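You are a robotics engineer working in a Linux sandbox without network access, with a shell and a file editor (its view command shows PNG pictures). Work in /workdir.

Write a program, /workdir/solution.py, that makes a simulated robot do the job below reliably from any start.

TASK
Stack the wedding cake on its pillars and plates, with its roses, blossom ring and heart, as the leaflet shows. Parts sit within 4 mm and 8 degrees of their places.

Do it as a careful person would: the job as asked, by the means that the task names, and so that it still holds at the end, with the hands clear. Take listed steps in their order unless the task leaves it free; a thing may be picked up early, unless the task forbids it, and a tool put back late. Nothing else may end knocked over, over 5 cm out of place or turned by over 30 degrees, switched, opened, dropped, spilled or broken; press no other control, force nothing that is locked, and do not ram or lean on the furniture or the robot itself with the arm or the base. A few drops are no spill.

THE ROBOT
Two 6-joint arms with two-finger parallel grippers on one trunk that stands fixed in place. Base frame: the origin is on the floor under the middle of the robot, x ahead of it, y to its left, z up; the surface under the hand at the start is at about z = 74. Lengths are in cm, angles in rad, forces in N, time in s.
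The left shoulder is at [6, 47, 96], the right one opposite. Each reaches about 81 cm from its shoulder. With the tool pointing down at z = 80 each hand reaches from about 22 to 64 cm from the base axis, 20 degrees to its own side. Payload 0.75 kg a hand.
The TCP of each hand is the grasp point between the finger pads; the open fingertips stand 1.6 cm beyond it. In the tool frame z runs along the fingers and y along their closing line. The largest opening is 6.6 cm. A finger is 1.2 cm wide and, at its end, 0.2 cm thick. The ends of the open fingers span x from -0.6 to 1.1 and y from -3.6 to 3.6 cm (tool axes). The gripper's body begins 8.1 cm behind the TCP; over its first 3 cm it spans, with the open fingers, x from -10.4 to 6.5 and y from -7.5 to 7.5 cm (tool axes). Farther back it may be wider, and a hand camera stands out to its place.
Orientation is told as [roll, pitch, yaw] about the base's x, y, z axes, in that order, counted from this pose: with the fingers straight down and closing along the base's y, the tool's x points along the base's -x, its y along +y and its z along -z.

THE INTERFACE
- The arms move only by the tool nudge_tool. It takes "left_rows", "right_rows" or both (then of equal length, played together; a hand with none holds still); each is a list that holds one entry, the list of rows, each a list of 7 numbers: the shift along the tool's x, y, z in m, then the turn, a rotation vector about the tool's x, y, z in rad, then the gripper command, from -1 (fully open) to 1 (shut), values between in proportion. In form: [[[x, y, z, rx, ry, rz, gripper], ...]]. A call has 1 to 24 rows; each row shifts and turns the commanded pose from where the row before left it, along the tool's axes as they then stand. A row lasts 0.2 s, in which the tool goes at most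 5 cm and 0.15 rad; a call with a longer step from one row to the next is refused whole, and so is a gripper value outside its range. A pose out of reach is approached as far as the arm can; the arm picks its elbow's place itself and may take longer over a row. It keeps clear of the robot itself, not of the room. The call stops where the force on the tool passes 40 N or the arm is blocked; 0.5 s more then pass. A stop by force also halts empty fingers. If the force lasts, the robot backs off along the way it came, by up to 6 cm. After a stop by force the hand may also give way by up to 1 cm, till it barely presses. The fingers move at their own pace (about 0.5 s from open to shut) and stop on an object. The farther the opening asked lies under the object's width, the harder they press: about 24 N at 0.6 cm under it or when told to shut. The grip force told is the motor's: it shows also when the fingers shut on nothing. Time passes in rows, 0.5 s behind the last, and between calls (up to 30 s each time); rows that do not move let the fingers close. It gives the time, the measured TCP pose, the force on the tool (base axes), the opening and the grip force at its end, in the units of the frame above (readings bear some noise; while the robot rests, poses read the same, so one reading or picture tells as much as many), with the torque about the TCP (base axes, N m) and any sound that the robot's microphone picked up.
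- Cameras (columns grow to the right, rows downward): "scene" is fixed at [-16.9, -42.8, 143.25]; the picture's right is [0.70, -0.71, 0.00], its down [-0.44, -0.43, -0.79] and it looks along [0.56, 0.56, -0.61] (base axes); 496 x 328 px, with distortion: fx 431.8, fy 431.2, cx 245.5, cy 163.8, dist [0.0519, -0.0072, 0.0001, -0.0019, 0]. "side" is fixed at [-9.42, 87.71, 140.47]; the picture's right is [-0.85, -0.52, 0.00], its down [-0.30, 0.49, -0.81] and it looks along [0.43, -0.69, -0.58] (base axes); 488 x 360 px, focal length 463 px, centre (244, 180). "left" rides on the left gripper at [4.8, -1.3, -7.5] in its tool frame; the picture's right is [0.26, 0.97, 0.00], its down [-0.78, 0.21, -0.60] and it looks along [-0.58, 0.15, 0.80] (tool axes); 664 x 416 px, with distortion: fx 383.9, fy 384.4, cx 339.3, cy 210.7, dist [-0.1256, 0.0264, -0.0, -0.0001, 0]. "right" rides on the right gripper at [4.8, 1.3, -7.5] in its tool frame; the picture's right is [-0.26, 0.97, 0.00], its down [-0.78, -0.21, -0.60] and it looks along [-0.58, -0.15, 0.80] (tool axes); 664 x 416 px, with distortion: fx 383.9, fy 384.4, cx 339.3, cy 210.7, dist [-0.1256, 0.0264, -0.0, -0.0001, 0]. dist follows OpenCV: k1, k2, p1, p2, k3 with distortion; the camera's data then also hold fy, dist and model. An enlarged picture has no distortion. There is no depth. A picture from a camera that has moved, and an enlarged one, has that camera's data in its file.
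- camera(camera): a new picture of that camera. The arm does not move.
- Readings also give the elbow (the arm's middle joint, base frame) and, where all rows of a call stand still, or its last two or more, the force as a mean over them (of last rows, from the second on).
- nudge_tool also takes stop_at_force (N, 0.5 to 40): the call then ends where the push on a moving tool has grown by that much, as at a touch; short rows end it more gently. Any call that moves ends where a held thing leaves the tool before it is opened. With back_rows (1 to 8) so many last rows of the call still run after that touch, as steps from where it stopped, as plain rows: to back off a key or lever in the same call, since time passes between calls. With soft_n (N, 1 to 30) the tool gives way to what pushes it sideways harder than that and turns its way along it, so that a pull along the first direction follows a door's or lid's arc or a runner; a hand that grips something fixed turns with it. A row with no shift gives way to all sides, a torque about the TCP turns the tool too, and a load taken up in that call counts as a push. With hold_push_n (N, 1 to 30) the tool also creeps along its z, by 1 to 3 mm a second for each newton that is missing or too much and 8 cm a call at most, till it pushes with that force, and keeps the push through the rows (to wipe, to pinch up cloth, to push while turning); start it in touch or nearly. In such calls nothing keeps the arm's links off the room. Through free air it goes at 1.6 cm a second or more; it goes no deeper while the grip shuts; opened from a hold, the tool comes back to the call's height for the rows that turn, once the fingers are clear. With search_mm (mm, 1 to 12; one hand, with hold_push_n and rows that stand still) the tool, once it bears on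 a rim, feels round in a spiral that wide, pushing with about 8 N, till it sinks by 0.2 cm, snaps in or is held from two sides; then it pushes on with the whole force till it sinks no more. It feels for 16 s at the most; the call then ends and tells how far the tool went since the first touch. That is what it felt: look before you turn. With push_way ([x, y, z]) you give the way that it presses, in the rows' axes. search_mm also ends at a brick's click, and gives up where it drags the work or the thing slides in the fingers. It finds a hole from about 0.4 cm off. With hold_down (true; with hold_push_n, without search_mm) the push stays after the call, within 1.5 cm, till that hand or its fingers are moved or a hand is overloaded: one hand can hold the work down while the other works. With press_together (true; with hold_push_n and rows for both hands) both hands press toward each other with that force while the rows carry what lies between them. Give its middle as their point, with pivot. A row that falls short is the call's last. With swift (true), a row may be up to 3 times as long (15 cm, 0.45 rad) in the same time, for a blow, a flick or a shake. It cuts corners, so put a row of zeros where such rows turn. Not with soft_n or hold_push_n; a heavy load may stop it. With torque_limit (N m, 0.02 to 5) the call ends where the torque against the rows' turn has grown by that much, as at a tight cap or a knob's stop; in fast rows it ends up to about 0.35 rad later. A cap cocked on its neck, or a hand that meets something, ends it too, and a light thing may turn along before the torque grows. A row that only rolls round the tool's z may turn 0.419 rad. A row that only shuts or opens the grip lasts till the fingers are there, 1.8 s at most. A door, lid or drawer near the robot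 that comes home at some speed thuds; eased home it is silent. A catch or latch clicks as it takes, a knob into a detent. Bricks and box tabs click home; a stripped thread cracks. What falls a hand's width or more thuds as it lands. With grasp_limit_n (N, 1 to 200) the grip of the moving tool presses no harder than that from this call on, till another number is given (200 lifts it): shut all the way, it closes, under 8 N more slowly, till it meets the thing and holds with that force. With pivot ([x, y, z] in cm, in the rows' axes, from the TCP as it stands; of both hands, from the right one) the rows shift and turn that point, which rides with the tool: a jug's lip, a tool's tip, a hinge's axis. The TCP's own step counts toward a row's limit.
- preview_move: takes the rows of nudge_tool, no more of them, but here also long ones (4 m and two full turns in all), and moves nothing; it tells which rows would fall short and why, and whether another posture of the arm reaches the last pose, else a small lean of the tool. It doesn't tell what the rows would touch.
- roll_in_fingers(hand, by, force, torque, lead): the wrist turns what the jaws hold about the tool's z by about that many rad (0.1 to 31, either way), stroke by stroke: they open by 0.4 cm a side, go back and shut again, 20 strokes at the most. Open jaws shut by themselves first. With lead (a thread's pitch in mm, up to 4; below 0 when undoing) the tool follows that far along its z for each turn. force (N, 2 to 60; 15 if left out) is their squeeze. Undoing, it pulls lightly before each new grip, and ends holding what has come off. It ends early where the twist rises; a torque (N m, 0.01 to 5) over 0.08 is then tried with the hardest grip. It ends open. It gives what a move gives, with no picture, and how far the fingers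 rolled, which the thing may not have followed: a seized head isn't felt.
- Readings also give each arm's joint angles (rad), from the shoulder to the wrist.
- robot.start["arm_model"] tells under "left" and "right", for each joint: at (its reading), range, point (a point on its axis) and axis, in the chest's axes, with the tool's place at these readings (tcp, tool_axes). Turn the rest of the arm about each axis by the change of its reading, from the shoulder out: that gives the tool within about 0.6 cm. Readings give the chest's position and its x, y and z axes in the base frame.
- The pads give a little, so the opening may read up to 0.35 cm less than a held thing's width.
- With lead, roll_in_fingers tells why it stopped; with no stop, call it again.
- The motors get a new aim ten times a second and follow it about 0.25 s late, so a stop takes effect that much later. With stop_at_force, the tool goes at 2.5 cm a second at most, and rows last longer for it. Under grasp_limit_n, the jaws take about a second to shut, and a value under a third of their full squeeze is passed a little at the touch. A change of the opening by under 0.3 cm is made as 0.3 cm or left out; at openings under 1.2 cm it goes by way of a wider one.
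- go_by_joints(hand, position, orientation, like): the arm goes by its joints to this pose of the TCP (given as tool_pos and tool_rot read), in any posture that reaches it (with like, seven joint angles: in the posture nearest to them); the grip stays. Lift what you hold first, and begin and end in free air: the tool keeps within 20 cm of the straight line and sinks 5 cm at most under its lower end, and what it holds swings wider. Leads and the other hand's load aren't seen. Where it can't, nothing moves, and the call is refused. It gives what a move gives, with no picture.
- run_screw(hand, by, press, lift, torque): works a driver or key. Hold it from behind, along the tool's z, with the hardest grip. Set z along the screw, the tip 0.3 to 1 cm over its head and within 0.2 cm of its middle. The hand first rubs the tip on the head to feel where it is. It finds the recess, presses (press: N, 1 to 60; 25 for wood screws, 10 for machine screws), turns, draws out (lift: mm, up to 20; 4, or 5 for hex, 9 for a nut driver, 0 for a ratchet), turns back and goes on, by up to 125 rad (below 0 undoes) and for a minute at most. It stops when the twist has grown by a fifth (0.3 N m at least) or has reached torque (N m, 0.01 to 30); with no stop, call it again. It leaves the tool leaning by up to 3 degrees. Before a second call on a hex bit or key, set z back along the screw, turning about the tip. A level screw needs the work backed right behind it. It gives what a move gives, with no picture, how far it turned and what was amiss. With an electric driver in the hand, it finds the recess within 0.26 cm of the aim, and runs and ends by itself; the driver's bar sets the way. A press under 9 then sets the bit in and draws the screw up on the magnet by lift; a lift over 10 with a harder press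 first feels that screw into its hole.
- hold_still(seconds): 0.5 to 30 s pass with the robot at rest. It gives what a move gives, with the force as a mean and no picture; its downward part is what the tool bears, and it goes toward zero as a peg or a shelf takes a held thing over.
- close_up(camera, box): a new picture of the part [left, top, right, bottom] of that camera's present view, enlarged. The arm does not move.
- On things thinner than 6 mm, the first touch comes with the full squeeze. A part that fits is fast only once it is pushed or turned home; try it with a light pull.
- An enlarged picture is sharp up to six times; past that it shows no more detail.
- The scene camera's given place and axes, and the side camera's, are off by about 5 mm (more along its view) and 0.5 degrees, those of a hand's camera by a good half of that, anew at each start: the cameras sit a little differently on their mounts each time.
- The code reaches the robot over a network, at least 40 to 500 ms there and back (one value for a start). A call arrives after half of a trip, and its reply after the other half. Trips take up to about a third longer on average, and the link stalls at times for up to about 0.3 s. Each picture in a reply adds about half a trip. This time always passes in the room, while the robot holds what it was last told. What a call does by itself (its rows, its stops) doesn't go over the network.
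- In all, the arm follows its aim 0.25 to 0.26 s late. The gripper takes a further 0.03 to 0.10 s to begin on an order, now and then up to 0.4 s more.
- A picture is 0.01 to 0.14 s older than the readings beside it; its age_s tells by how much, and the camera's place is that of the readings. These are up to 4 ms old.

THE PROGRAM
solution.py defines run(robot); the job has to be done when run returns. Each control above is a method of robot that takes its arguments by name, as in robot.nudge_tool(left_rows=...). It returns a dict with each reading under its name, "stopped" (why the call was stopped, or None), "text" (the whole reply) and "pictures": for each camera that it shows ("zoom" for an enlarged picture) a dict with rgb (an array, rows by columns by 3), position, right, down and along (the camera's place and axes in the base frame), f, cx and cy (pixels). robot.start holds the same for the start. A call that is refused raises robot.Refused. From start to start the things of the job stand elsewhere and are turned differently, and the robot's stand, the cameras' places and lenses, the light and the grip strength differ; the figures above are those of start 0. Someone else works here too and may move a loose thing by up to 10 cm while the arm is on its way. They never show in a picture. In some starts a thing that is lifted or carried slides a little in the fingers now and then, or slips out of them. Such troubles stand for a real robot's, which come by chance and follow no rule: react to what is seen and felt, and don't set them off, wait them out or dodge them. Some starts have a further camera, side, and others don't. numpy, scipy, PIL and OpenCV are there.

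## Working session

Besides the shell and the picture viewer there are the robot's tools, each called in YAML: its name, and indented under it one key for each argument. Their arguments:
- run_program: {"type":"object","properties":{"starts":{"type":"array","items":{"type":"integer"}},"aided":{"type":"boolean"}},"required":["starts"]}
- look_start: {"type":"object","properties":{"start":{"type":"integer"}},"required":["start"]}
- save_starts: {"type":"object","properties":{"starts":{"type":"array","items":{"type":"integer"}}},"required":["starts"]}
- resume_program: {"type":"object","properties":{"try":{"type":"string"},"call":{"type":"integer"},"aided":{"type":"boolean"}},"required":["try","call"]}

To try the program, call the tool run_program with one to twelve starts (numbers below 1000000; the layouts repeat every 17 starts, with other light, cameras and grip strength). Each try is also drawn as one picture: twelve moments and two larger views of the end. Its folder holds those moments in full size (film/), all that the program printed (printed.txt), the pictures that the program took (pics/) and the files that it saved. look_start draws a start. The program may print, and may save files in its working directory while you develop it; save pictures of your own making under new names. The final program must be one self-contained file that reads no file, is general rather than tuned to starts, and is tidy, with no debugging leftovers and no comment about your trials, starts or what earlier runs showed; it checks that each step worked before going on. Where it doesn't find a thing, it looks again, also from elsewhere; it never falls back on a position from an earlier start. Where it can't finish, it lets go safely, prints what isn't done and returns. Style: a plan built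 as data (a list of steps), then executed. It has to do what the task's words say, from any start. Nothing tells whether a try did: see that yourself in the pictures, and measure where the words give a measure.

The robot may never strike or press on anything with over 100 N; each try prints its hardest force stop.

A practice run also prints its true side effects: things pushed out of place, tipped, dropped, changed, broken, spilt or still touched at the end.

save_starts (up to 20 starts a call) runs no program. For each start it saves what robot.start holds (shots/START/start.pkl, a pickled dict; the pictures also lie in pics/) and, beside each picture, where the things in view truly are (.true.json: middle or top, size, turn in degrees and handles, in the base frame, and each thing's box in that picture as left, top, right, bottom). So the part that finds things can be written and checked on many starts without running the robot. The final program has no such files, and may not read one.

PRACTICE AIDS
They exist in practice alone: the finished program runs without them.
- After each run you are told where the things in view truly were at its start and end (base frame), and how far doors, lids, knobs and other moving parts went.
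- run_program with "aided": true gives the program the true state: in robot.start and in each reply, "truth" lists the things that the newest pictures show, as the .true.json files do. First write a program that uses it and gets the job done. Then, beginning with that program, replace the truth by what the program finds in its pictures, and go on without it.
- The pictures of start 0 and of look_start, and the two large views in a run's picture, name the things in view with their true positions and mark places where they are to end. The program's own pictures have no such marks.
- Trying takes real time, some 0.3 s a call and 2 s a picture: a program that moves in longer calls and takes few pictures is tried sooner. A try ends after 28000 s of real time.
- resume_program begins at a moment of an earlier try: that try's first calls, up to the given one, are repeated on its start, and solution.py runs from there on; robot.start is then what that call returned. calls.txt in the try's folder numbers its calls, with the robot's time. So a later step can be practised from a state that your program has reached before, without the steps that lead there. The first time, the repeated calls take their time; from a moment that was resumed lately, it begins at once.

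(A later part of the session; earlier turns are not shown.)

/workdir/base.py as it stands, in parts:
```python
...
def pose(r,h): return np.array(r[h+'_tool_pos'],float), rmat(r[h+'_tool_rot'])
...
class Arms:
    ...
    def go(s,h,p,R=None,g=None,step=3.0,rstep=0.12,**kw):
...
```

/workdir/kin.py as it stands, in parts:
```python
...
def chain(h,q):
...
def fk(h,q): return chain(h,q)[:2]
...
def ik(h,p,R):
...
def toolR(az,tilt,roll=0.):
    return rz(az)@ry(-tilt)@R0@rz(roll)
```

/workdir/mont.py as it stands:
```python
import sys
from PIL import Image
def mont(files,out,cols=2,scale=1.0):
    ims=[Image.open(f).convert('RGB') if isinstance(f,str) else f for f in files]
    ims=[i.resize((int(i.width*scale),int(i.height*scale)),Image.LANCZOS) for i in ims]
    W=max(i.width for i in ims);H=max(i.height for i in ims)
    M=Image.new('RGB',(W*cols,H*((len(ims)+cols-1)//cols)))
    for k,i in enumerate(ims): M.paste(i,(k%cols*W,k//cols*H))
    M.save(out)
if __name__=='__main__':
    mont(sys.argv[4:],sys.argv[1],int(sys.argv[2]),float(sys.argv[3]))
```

View /workdir/view/a.png

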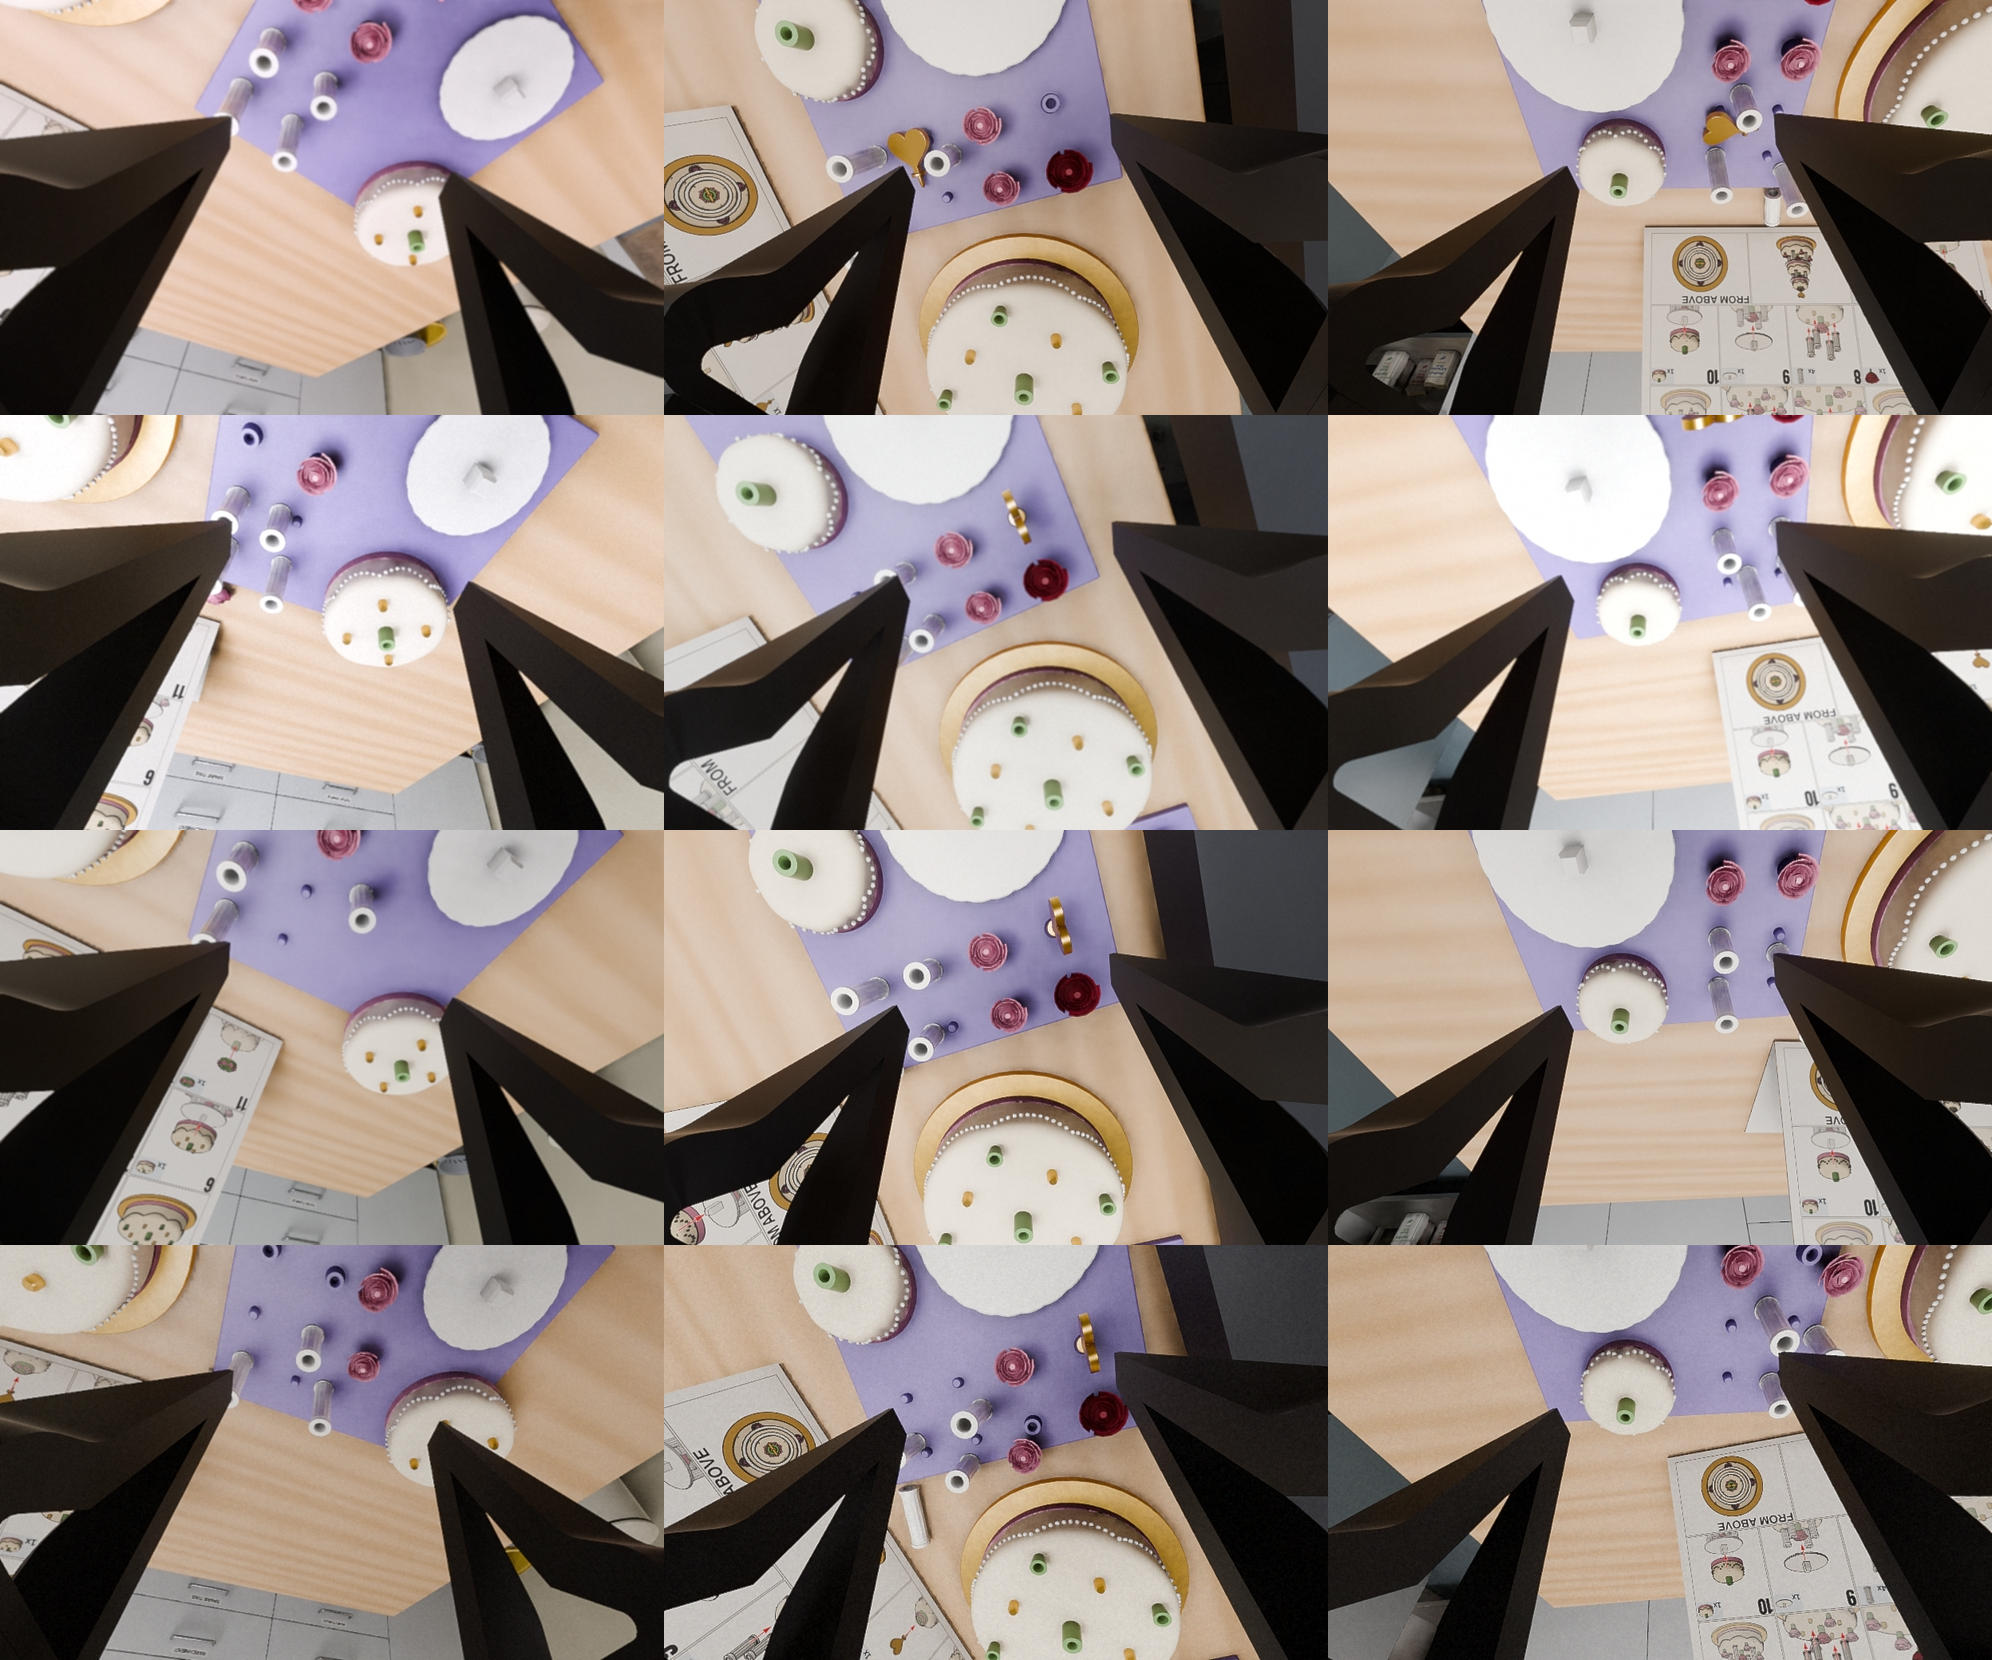

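View /workdir/view/b.png

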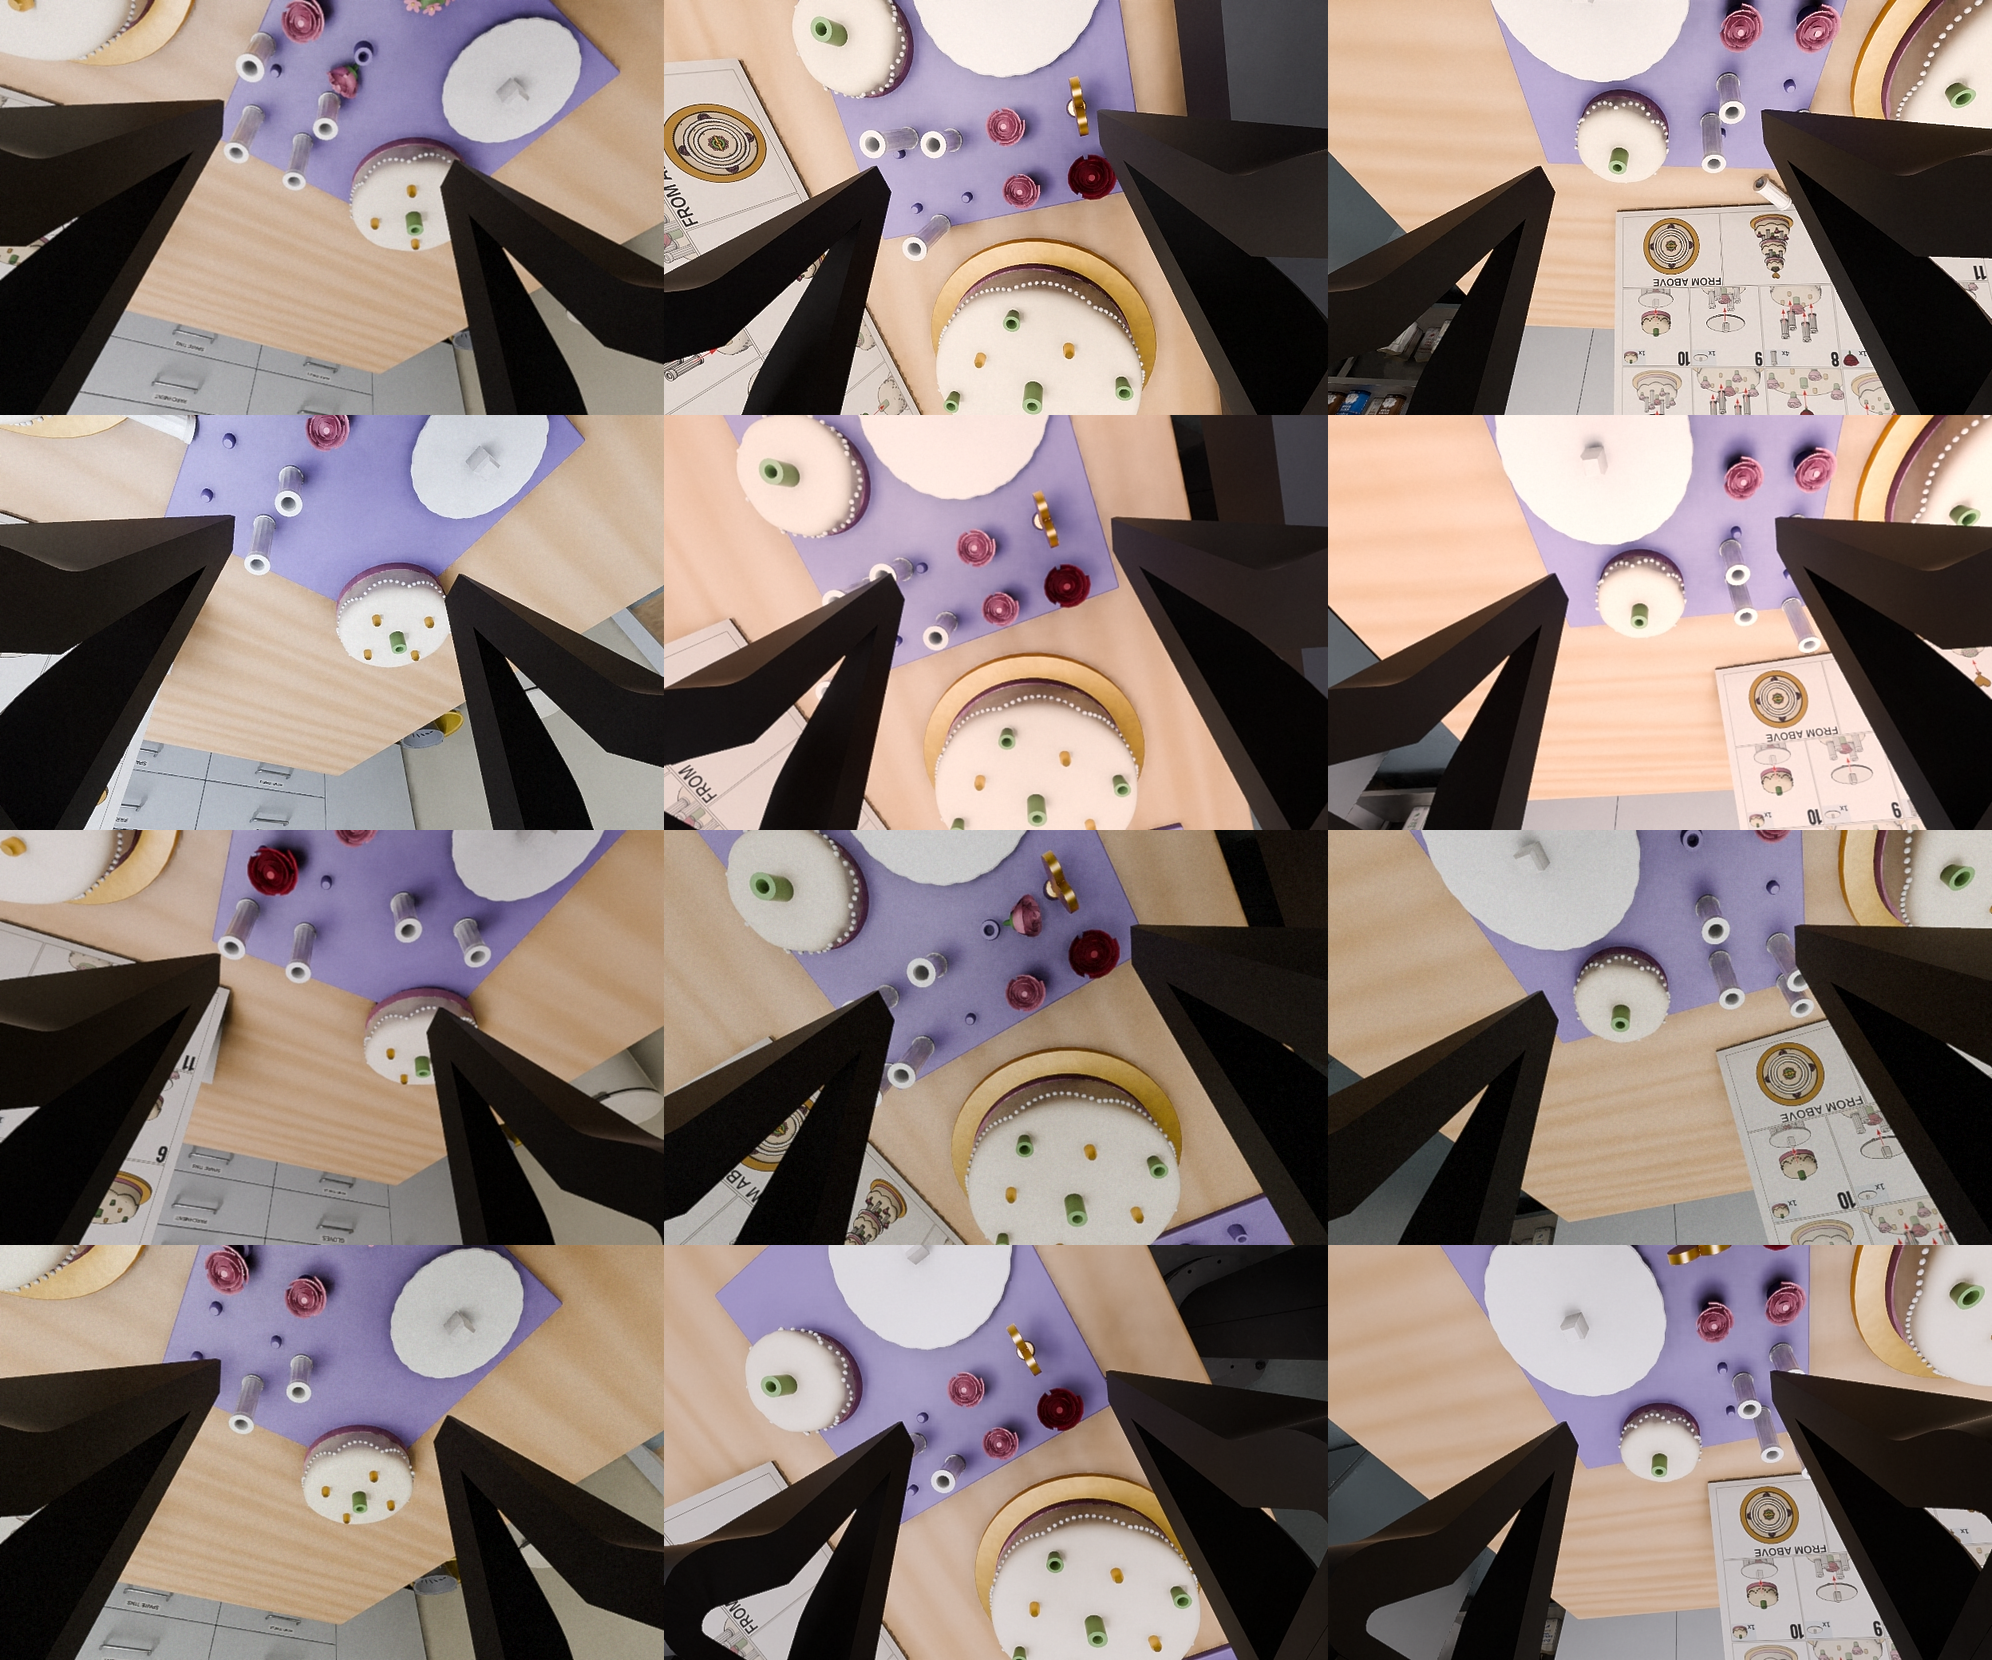

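```bash
cd /workdir; a=runs/007_start7; b=runs/008_start7; python3 mont.py view/a.png 3 1.0 $a/lplate_{own,side,under}.png $a/pillar_{own,side,under}.png $a/pink_{own,side,under}.png $a/mid_{own,side,under}.png; python3 mont.py view/b.png 3 1.0 $a/red_{own,side,under}.png $b/heart_{own,side,under}.png $b/splate_{own,side,under}.png $b/ring_{own,side,under}.png
```

```text
(no output)
```

View /workdir/view/a.png

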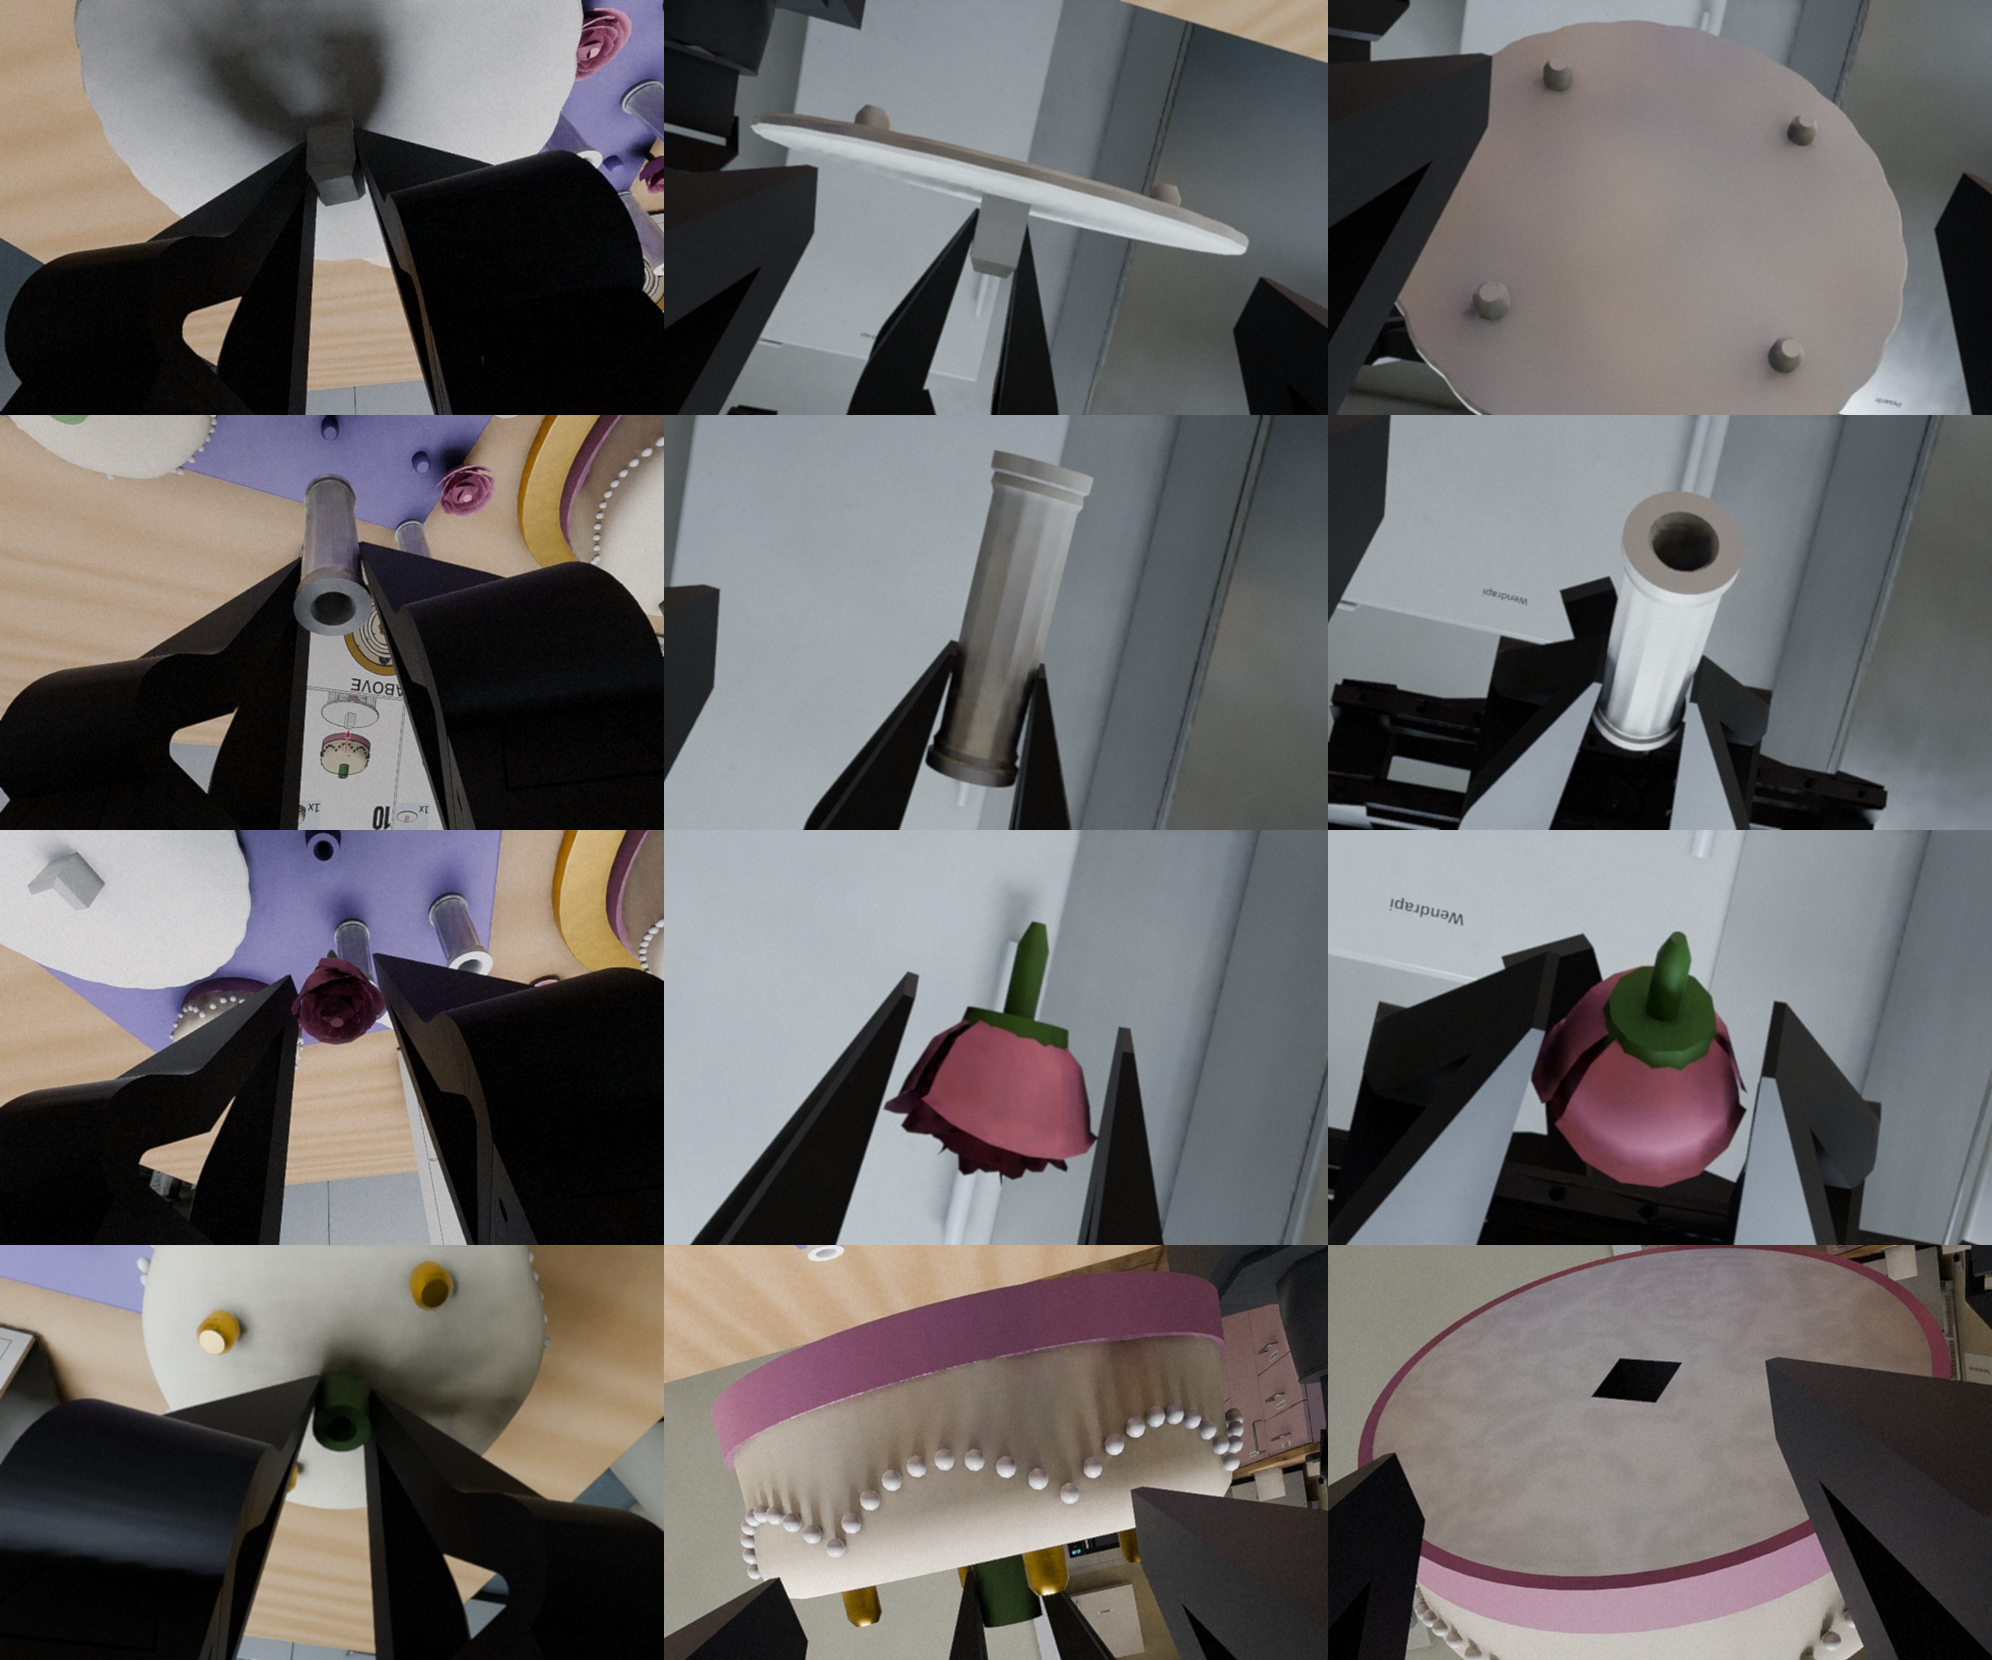

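View /workdir/view/b.png

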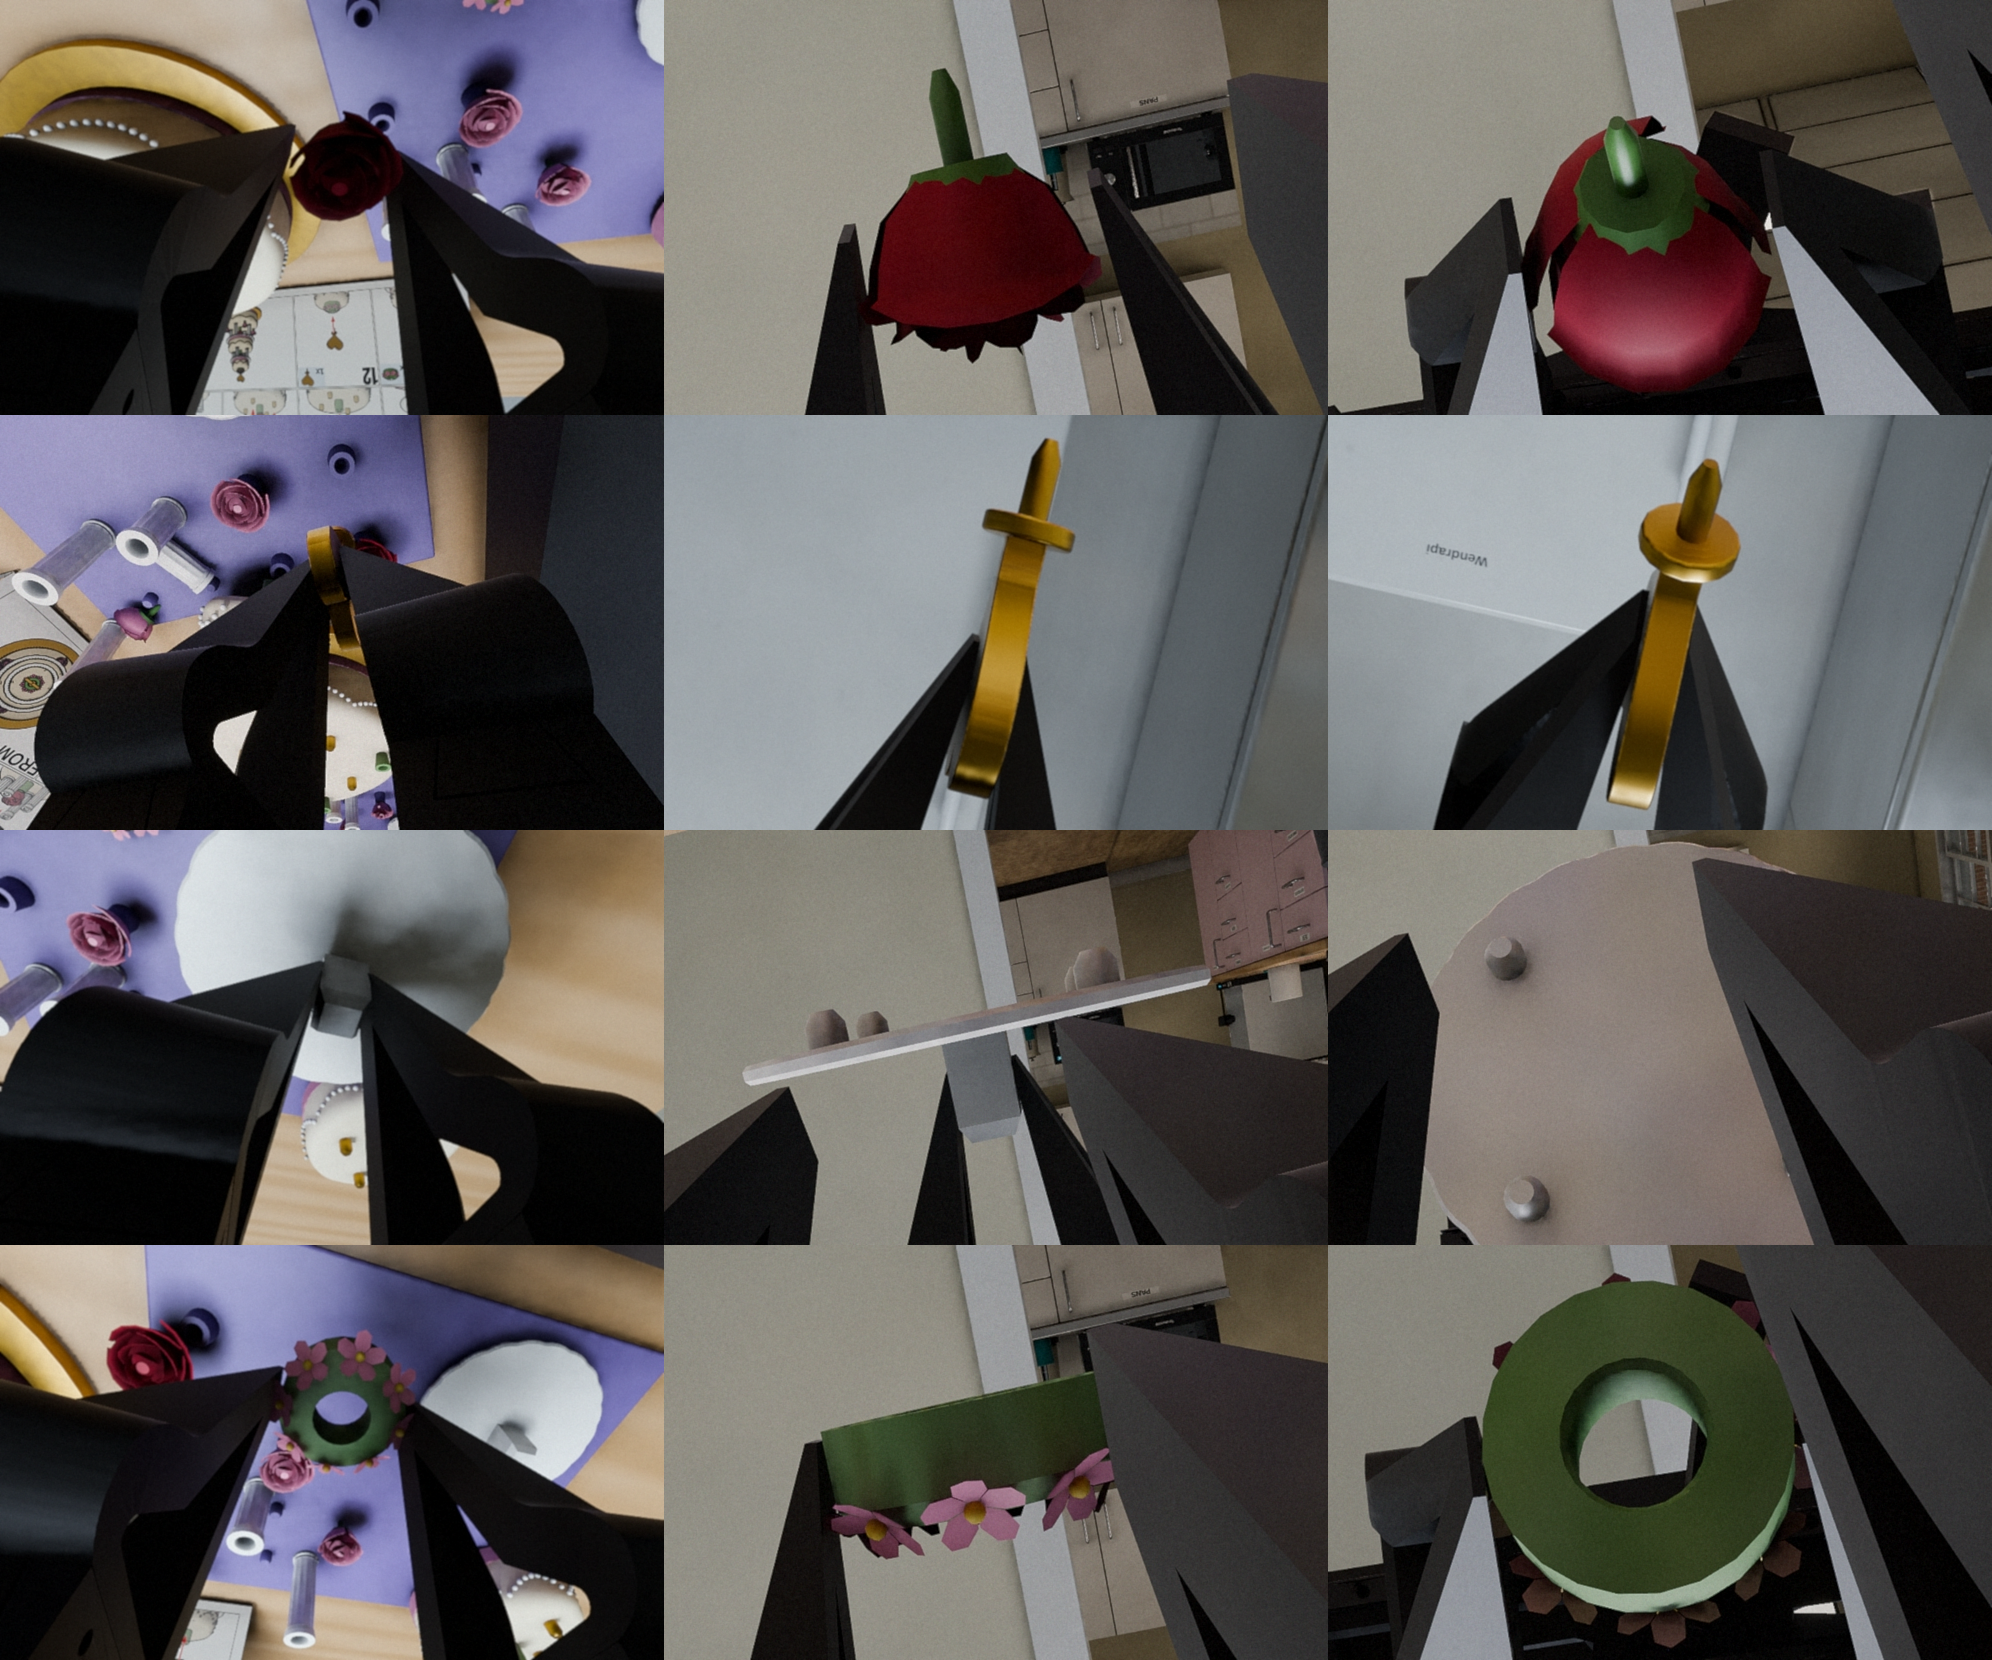

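```bash
cd /workdir; cat > f1.py <<'E'
import pickle,numpy as np
from kin import *
from base import pose
np.set_printoptions(precision=2,suppress=True,linewidth=200)
def grav(h,q):
    p,R,ax,pts=chain(h,q)
    ms=[(0.8,(pts[1]+pts[2])/2+0,1),(0.9,(pts[2]+pts[3])/2,2),(1.0,pts[3]+R[:,2]*8-R[:,0]*1.0,5)]
    t=np.zeros(6)
    for m,c,j in ms:
        for k in range(j+1): t[k]+=np.cross(c-pts[k],[0,0,-9.81*m/100])@ax[k]
    return t
for s in (0,1,2,3,4,5,9,10,11):
    L=pickle.load(open(f'runs/009_start{s}/log.pkl','rb'))
    for h in('left','right'):
        G=[l for l in L if l['kind']=='go' and l['h']==h]
        qc=np.array([ik(h,*l['cmd']) for l in G]);q=np.array([ik(h,*pose(l['r'],h)) for l in G]);g=np.array([grav(h,x) for x in q])
        d=np.diff(q,axis=0);e=np.degrees(qc-q)[1:];g=g[1:]
        out=''
        for j in range(6):
            ok=abs(d[:,j])>0.03
            A=np.c_[np.sign(d[:,j]),g[:,j] if j in(1,2,4) else np.ones(len(d))][ok];c=np.linalg.lstsq(A,e[ok,j],rcond=None)[0]
            out+=f' | {c[0]:5.2f} {c[1]:5.2f} ~{np.std(A@c-e[ok,j]):4.2f}'
        print(s,h[0],out)
        if s==0 and h=='right':
            for i in range(len(d)): print('   ',d[i],e[i],g[i])
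E
python3 f1.py
```

```text
0 l  |  0.20  0.05 ~0.18 |  0.87 -0.04 ~0.29 |  0.54 -0.03 ~0.29 |  0.14 -0.02 ~0.49 |  0.39 -0.35 ~0.25 |  0.40  0.10 ~0.40
0 r  |  0.12  0.06 ~0.13 |  1.14 -0.06 ~0.27 |  0.36  0.01 ~0.41 |  0.11  0.16 ~0.37 |  0.21 -0.49 ~0.33 |  0.27  0.15 ~0.16
    [ 0.84  1.06 -1.26 -0.27  0.04  0.73] [ 0.07  0.71 -0.39  0.41 -0.49  0.4 ] [ 0.   10.28  4.53  0.26  0.26 -0.  ]
    [-0.01 -0.15  0.54 -0.19 -0.49 -0.37] [-0.12 -1.83  0.48 -0.05 -0.67 -0.05] [ 0.    9.51  4.4   0.26  0.3  -0.03]
    [-0.16  0.13 -0.65  0.43  0.67 -0.39] [-0.15  0.67 -0.66  0.7   0.42 -0.03] [ 0.   10.12  4.46  0.02  0.26 -0.  ]
    [-0.16 -0.12  0.59  0.37 -0.61 -0.32] [-0.2  -2.03  0.64  0.83 -0.41 -0.52] [ 0.    9.62  4.46 -0.21  0.33  0.02]
    [-0.05  0.13 -0.45 -0.09  0.45 -0.6 ] [-0.19  0.82 -0.7   0.26  0.36 -0.13] [ 0.   10.2   4.5  -0.27  0.23 -0.  ]
    [-0.06  0.07 -0.07 -0.26 -0.01  0.9 ] [ 0.13  0.15  0.66 -0.22 -0.75  0.48] [ 0.   10.49  4.55  0.    0.28  0.  ]
    [-0.03 -0.03  0.02  0.04  0.34  0.46] [ 0.02 -1.77  0.08 -0.08  0.24  0.34] [ 0.   10.11  4.27  0.01  0.01 -0.  ]
    [ 0.23 -0.07  0.12 -0.17  0.14 -0.92] [ 0.11 -1.82  0.61  0.12  0.13 -0.19] [ 0.    9.71  4.13  0.06 -0.14  0.  ]
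    [-0.17 -0.45  0.73 -0.01 -0.29 -0.04] [-0.04 -1.04  0.33 -0.12 -0.27  0.15] [ 0.    7.22  3.96  0.06 -0.14  0.  ]
    [-0.33  0.2  -0.39  0.15  0.1   0.5 ] [ 0.04  0.69 -0.6  -0.39  0.49  0.53] [ 0.    8.61  4.2  -0.01 -0.05  0.  ]
    [ 0.43 -0.26  0.46 -0.13 -0.46  0.83] [ 0.36 -1.28 -0.16 -0.23  0.35  0.34] [ 0.    7.1   4.23  0.15  0.13 -0.  ]
1 l  |  0.15  0.14 ~0.13 |  0.82 -0.02 ~0.20 |  0.48 -0.02 ~0.24 |  0.14 -0.16 ~0.35 |  0.30 -1.63 ~0.26 |  0.38  0.16 ~0.25
1 r  |  0.13 -0.01 ~0.11 |  1.16 -0.07 ~0.40 |  0.43  0.03 ~0.52 |  0.19  0.11 ~0.34 |  0.21 -0.52 ~0.36 |  0.32  0.05 ~0.21
2 l  |  0.09  0.13 ~0.24 |  0.94 -0.02 ~0.21 |  0.53 -0.06 ~0.22 | -0.01 -0.24 ~0.41 |  0.37 -0.89 ~0.15 |  0.33  0.12 ~0.35
2 r  |  0.13 -0.05 ~0.10 |  1.02 -0.07 ~0.21 |  0.44  0.02 ~0.30 |  0.07  0.31 ~0.36 |  0.21 -0.56 ~0.17 |  0.34 -0.01 ~0.16
3 l  |  0.19  0.20 ~0.34 |  0.86 -0.02 ~0.21 |  0.55 -0.00 ~0.19 |  0.07 -0.27 ~0.45 |  0.42 -0.92 ~0.18 |  0.48  0.38 ~0.38
3 r  |  0.06 -0.01 ~0.10 |  1.09 -0.08 ~0.29 |  0.44  0.04 ~0.29 |  0.11 -0.04 ~0.27 |  0.14 -1.18 ~0.23 |  0.28 -0.05 ~0.25
4 l  |  0.16  0.13 ~0.22 |  0.94 -0.04 ~0.23 |  0.60 -0.02 ~0.19 |  0.08 -0.20 ~0.46 |  0.44 -0.33 ~0.24 |  0.40  0.15 ~0.35
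4 r  |  0.15  0.01 ~0.11 |  0.95 -0.04 ~0.24 |  0.40 -0.00 ~0.30 |  0.16  0.11 ~0.32 |  0.31 -0.50 ~0.22 |  0.34 -0.08 ~0.15
5 l  |  0.19  0.13 ~0.25 |  0.88 -0.03 ~0.26 |  0.61 -0.02 ~0.22 |  0.06 -0.34 ~0.43 |  0.32  0.10 ~0.33 |  0.36  0.23 ~0.26
5 r  |  0.17  0.04 ~0.13 |  1.20 -0.05 ~0.40 |  0.49  0.00 ~0.52 |  0.10  0.23 ~0.42 |  0.30 -0.20 ~0.24 |  0.47 -0.01 ~0.31
9 l  |  0.15  0.16 ~0.20 |  0.96 -0.05 ~0.13 |  0.53 -0.00 ~0.15 |  0.05 -0.34 ~0.30 |  0.29 -0.92 ~0.17 |  0.30  0.31 ~0.32
9 r  |  0.19  0.05 ~0.11 |  1.12 -0.06 ~0.33 |  0.51  0.05 ~0.45 |  0.10  0.02 ~0.27 |  0.12 -0.86 ~0.35 |  0.34  0.04 ~0.13
10 l  |  0.13  0.08 ~0.13 |  0.89 -0.04 ~0.23 |  0.27  0.01 ~0.32 |  0.04 -0.32 ~0.31 |  0.31 -0.37 ~0.30 |  0.41  0.19 ~0.24
10 r  |  0.23 -0.00 ~0.11 |  0.94 -0.10 ~0.25 |  0.14  0.17 ~0.45 |  0.27  0.22 ~0.37 |  0.13 -1.89 ~0.33 |  0.39  0.02 ~0.29
11 l  |  0.15  0.15 ~0.19 |  0.97 -0.06 ~0.30 |  0.43  0.03 ~0.45 |  0.02 -0.36 ~0.34 |  0.26 -0.06 ~0.30 |  0.31  0.23 ~0.35
11 r  |  0.19  0.00 ~0.14 |  1.18 -0.08 ~0.25 |  0.54  0.07 ~0.53 |  0.14  0.15 ~0.31 |  0.31 -0.98 ~0.46 |  0.28  0.02 ~0.20
```

```bash
cd /workdir; cp solution.py survey_run.py; cat kin.py base.py > solution.py; cat >> solution.py <<'E'
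class Q(Arms):
    def say(s,h): pass
def run(robot):
    A=Q(robot);out=[]
    for h,p,R in (('left',[38,14,90],toolR(-0.8,0.4)),('right',[38,12,88],toolR(1.05,0.7))):
        if h=='right': A.go('left',[32,40,102],toolR(0,0.1))
        A.go(h,np.array(p)+[0,0,10],R);A.go(h,p,R)
        q0=ik(h,*A.cmd[h]);amp=np.radians([0.6,1.7,1.2,1.0,1.0,1.0])
        seq=np.r_[np.linspace(0,1,9),np.linspace(1,-1,17)[1:],np.linspace(-1,1,17)[1:],np.linspace(1,-1,9)[1:],np.linspace(-1,1,5)[1:],0,0,0,0]
        for a in seq:
            A.go(h,*fk(h,q0+a*amp*[1,1,-1,1,1,1]))
            out.append((h,A.r['t'],ik(h,*A.cmd[h])-q0,ik(h,*pose(A.r,h))-q0,A.r[h+'_force']))
        for k in range(3):
            for sg in (1,-1):
                A.go(h,*fk(h,q0+sg*amp*[1,1,-1,1,1,1]))
                for i in range(3):
                    out.append((h,A.r['t'],ik(h,*A.cmd[h])-q0,ik(h,*pose(A.r,h))-q0,A.r[h+'_force']))
                    A.r=robot.hold_still(seconds=1+2*i)
        A.go(h,np.array(p)+[0,0,10],R)
    pickle.dump(out,open('fr.pkl','wb'))
E
```

```text
(no output)
```

run_program:
  starts: [0]

```text
start 0: the program ran to its end; ended at 277 s after 169 calls; force stops 0; side effects: none; picture: runs/010_start0/film.png
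truly, at the start (base frame, cm): bottom cake tier middle [37.1, 14.5, 78.1], turned -87.0 degrees; pink sugar rose middle [35.8, 31.8, 76.4], turned -88.0 degrees; pink sugar rose middle [35.6, -1.3, 76.4], turned -90.0 degrees; pink sugar rose middle [35.6, 37.0, 76.4], turned -88.0 degrees; pink sugar rose middle [35.6, -6.5, 76.4], turned -90.0 degrees; red sugar rose middle [30.2, 31.5, 76.6], turned -88.0 degrees; long pillar middle [46.0, 32.1, 77.9], turned -88.0 degrees; long pillar middle [48.4, -0.2, 77.9], turned 175.0 degrees; long pillar middle [46.3, 40.7, 77.9], turned 49.0 degrees; long pillar middle [47.2, -8.6, 77.9], turned 80.0 degrees; large separator plate middle [33.2, -17.1, 76.5], turned -90.0 degrees; middle cake tier middle [47.0, 53.5, 78.0], turned -52.0 degrees; red sugar rose middle [30.0, -1.3, 76.6], turned -90.0 degrees; short pillar middle [41.0, 32.0, 77.1], turned -88.0 degrees; short pillar middle [40.8, -1.3, 77.1], turned -90.0 degrees; short pillar middle [40.8, 37.1, 77.1], turned -88.0 degrees
truly, at the end (base frame, cm): bottom cake tier middle [37.1, 14.5, 78.1], turned -87.0 degrees; pink sugar rose middle [35.8, 31.8, 76.4], turned -88.0 degrees; pink sugar rose middle [35.6, -1.3, 76.4], turned -90.0 degrees; pink sugar rose middle [35.6, 37.0, 76.4], turned -88.0 degrees; pink sugar rose middle [35.6, -6.5, 76.4], turned -90.0 degrees; red sugar rose middle [30.2, 31.5, 76.6], turned -88.0 degrees; long pillar middle [46.0, 32.1, 77.9], turned -88.0 degrees; long pillar middle [48.4, -0.2, 77.9], turned 175.0 degrees; long pillar middle [46.3, 40.7, 77.9], turned 49.0 degrees; long pillar middle [47.2, -8.6, 77.9], turned 80.0 degrees; large separator plate middle [33.2, -17.1, 76.5], turned -90.0 degrees; middle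 cake tier middle [47.0, 53.5, 78.0], turned -52.0 degrees; red sugar rose middle [30.0, -1.3, 76.6], turned -90.0 degrees; short pillar middle [41.0, 32.0, 77.1], turned -88.0 degrees; short pillar middle [40.8, -1.3, 77.1], turned -90.0 degrees; short pillar middle [40.8, 37.1, 77.1], turned -88.0 degrees
```

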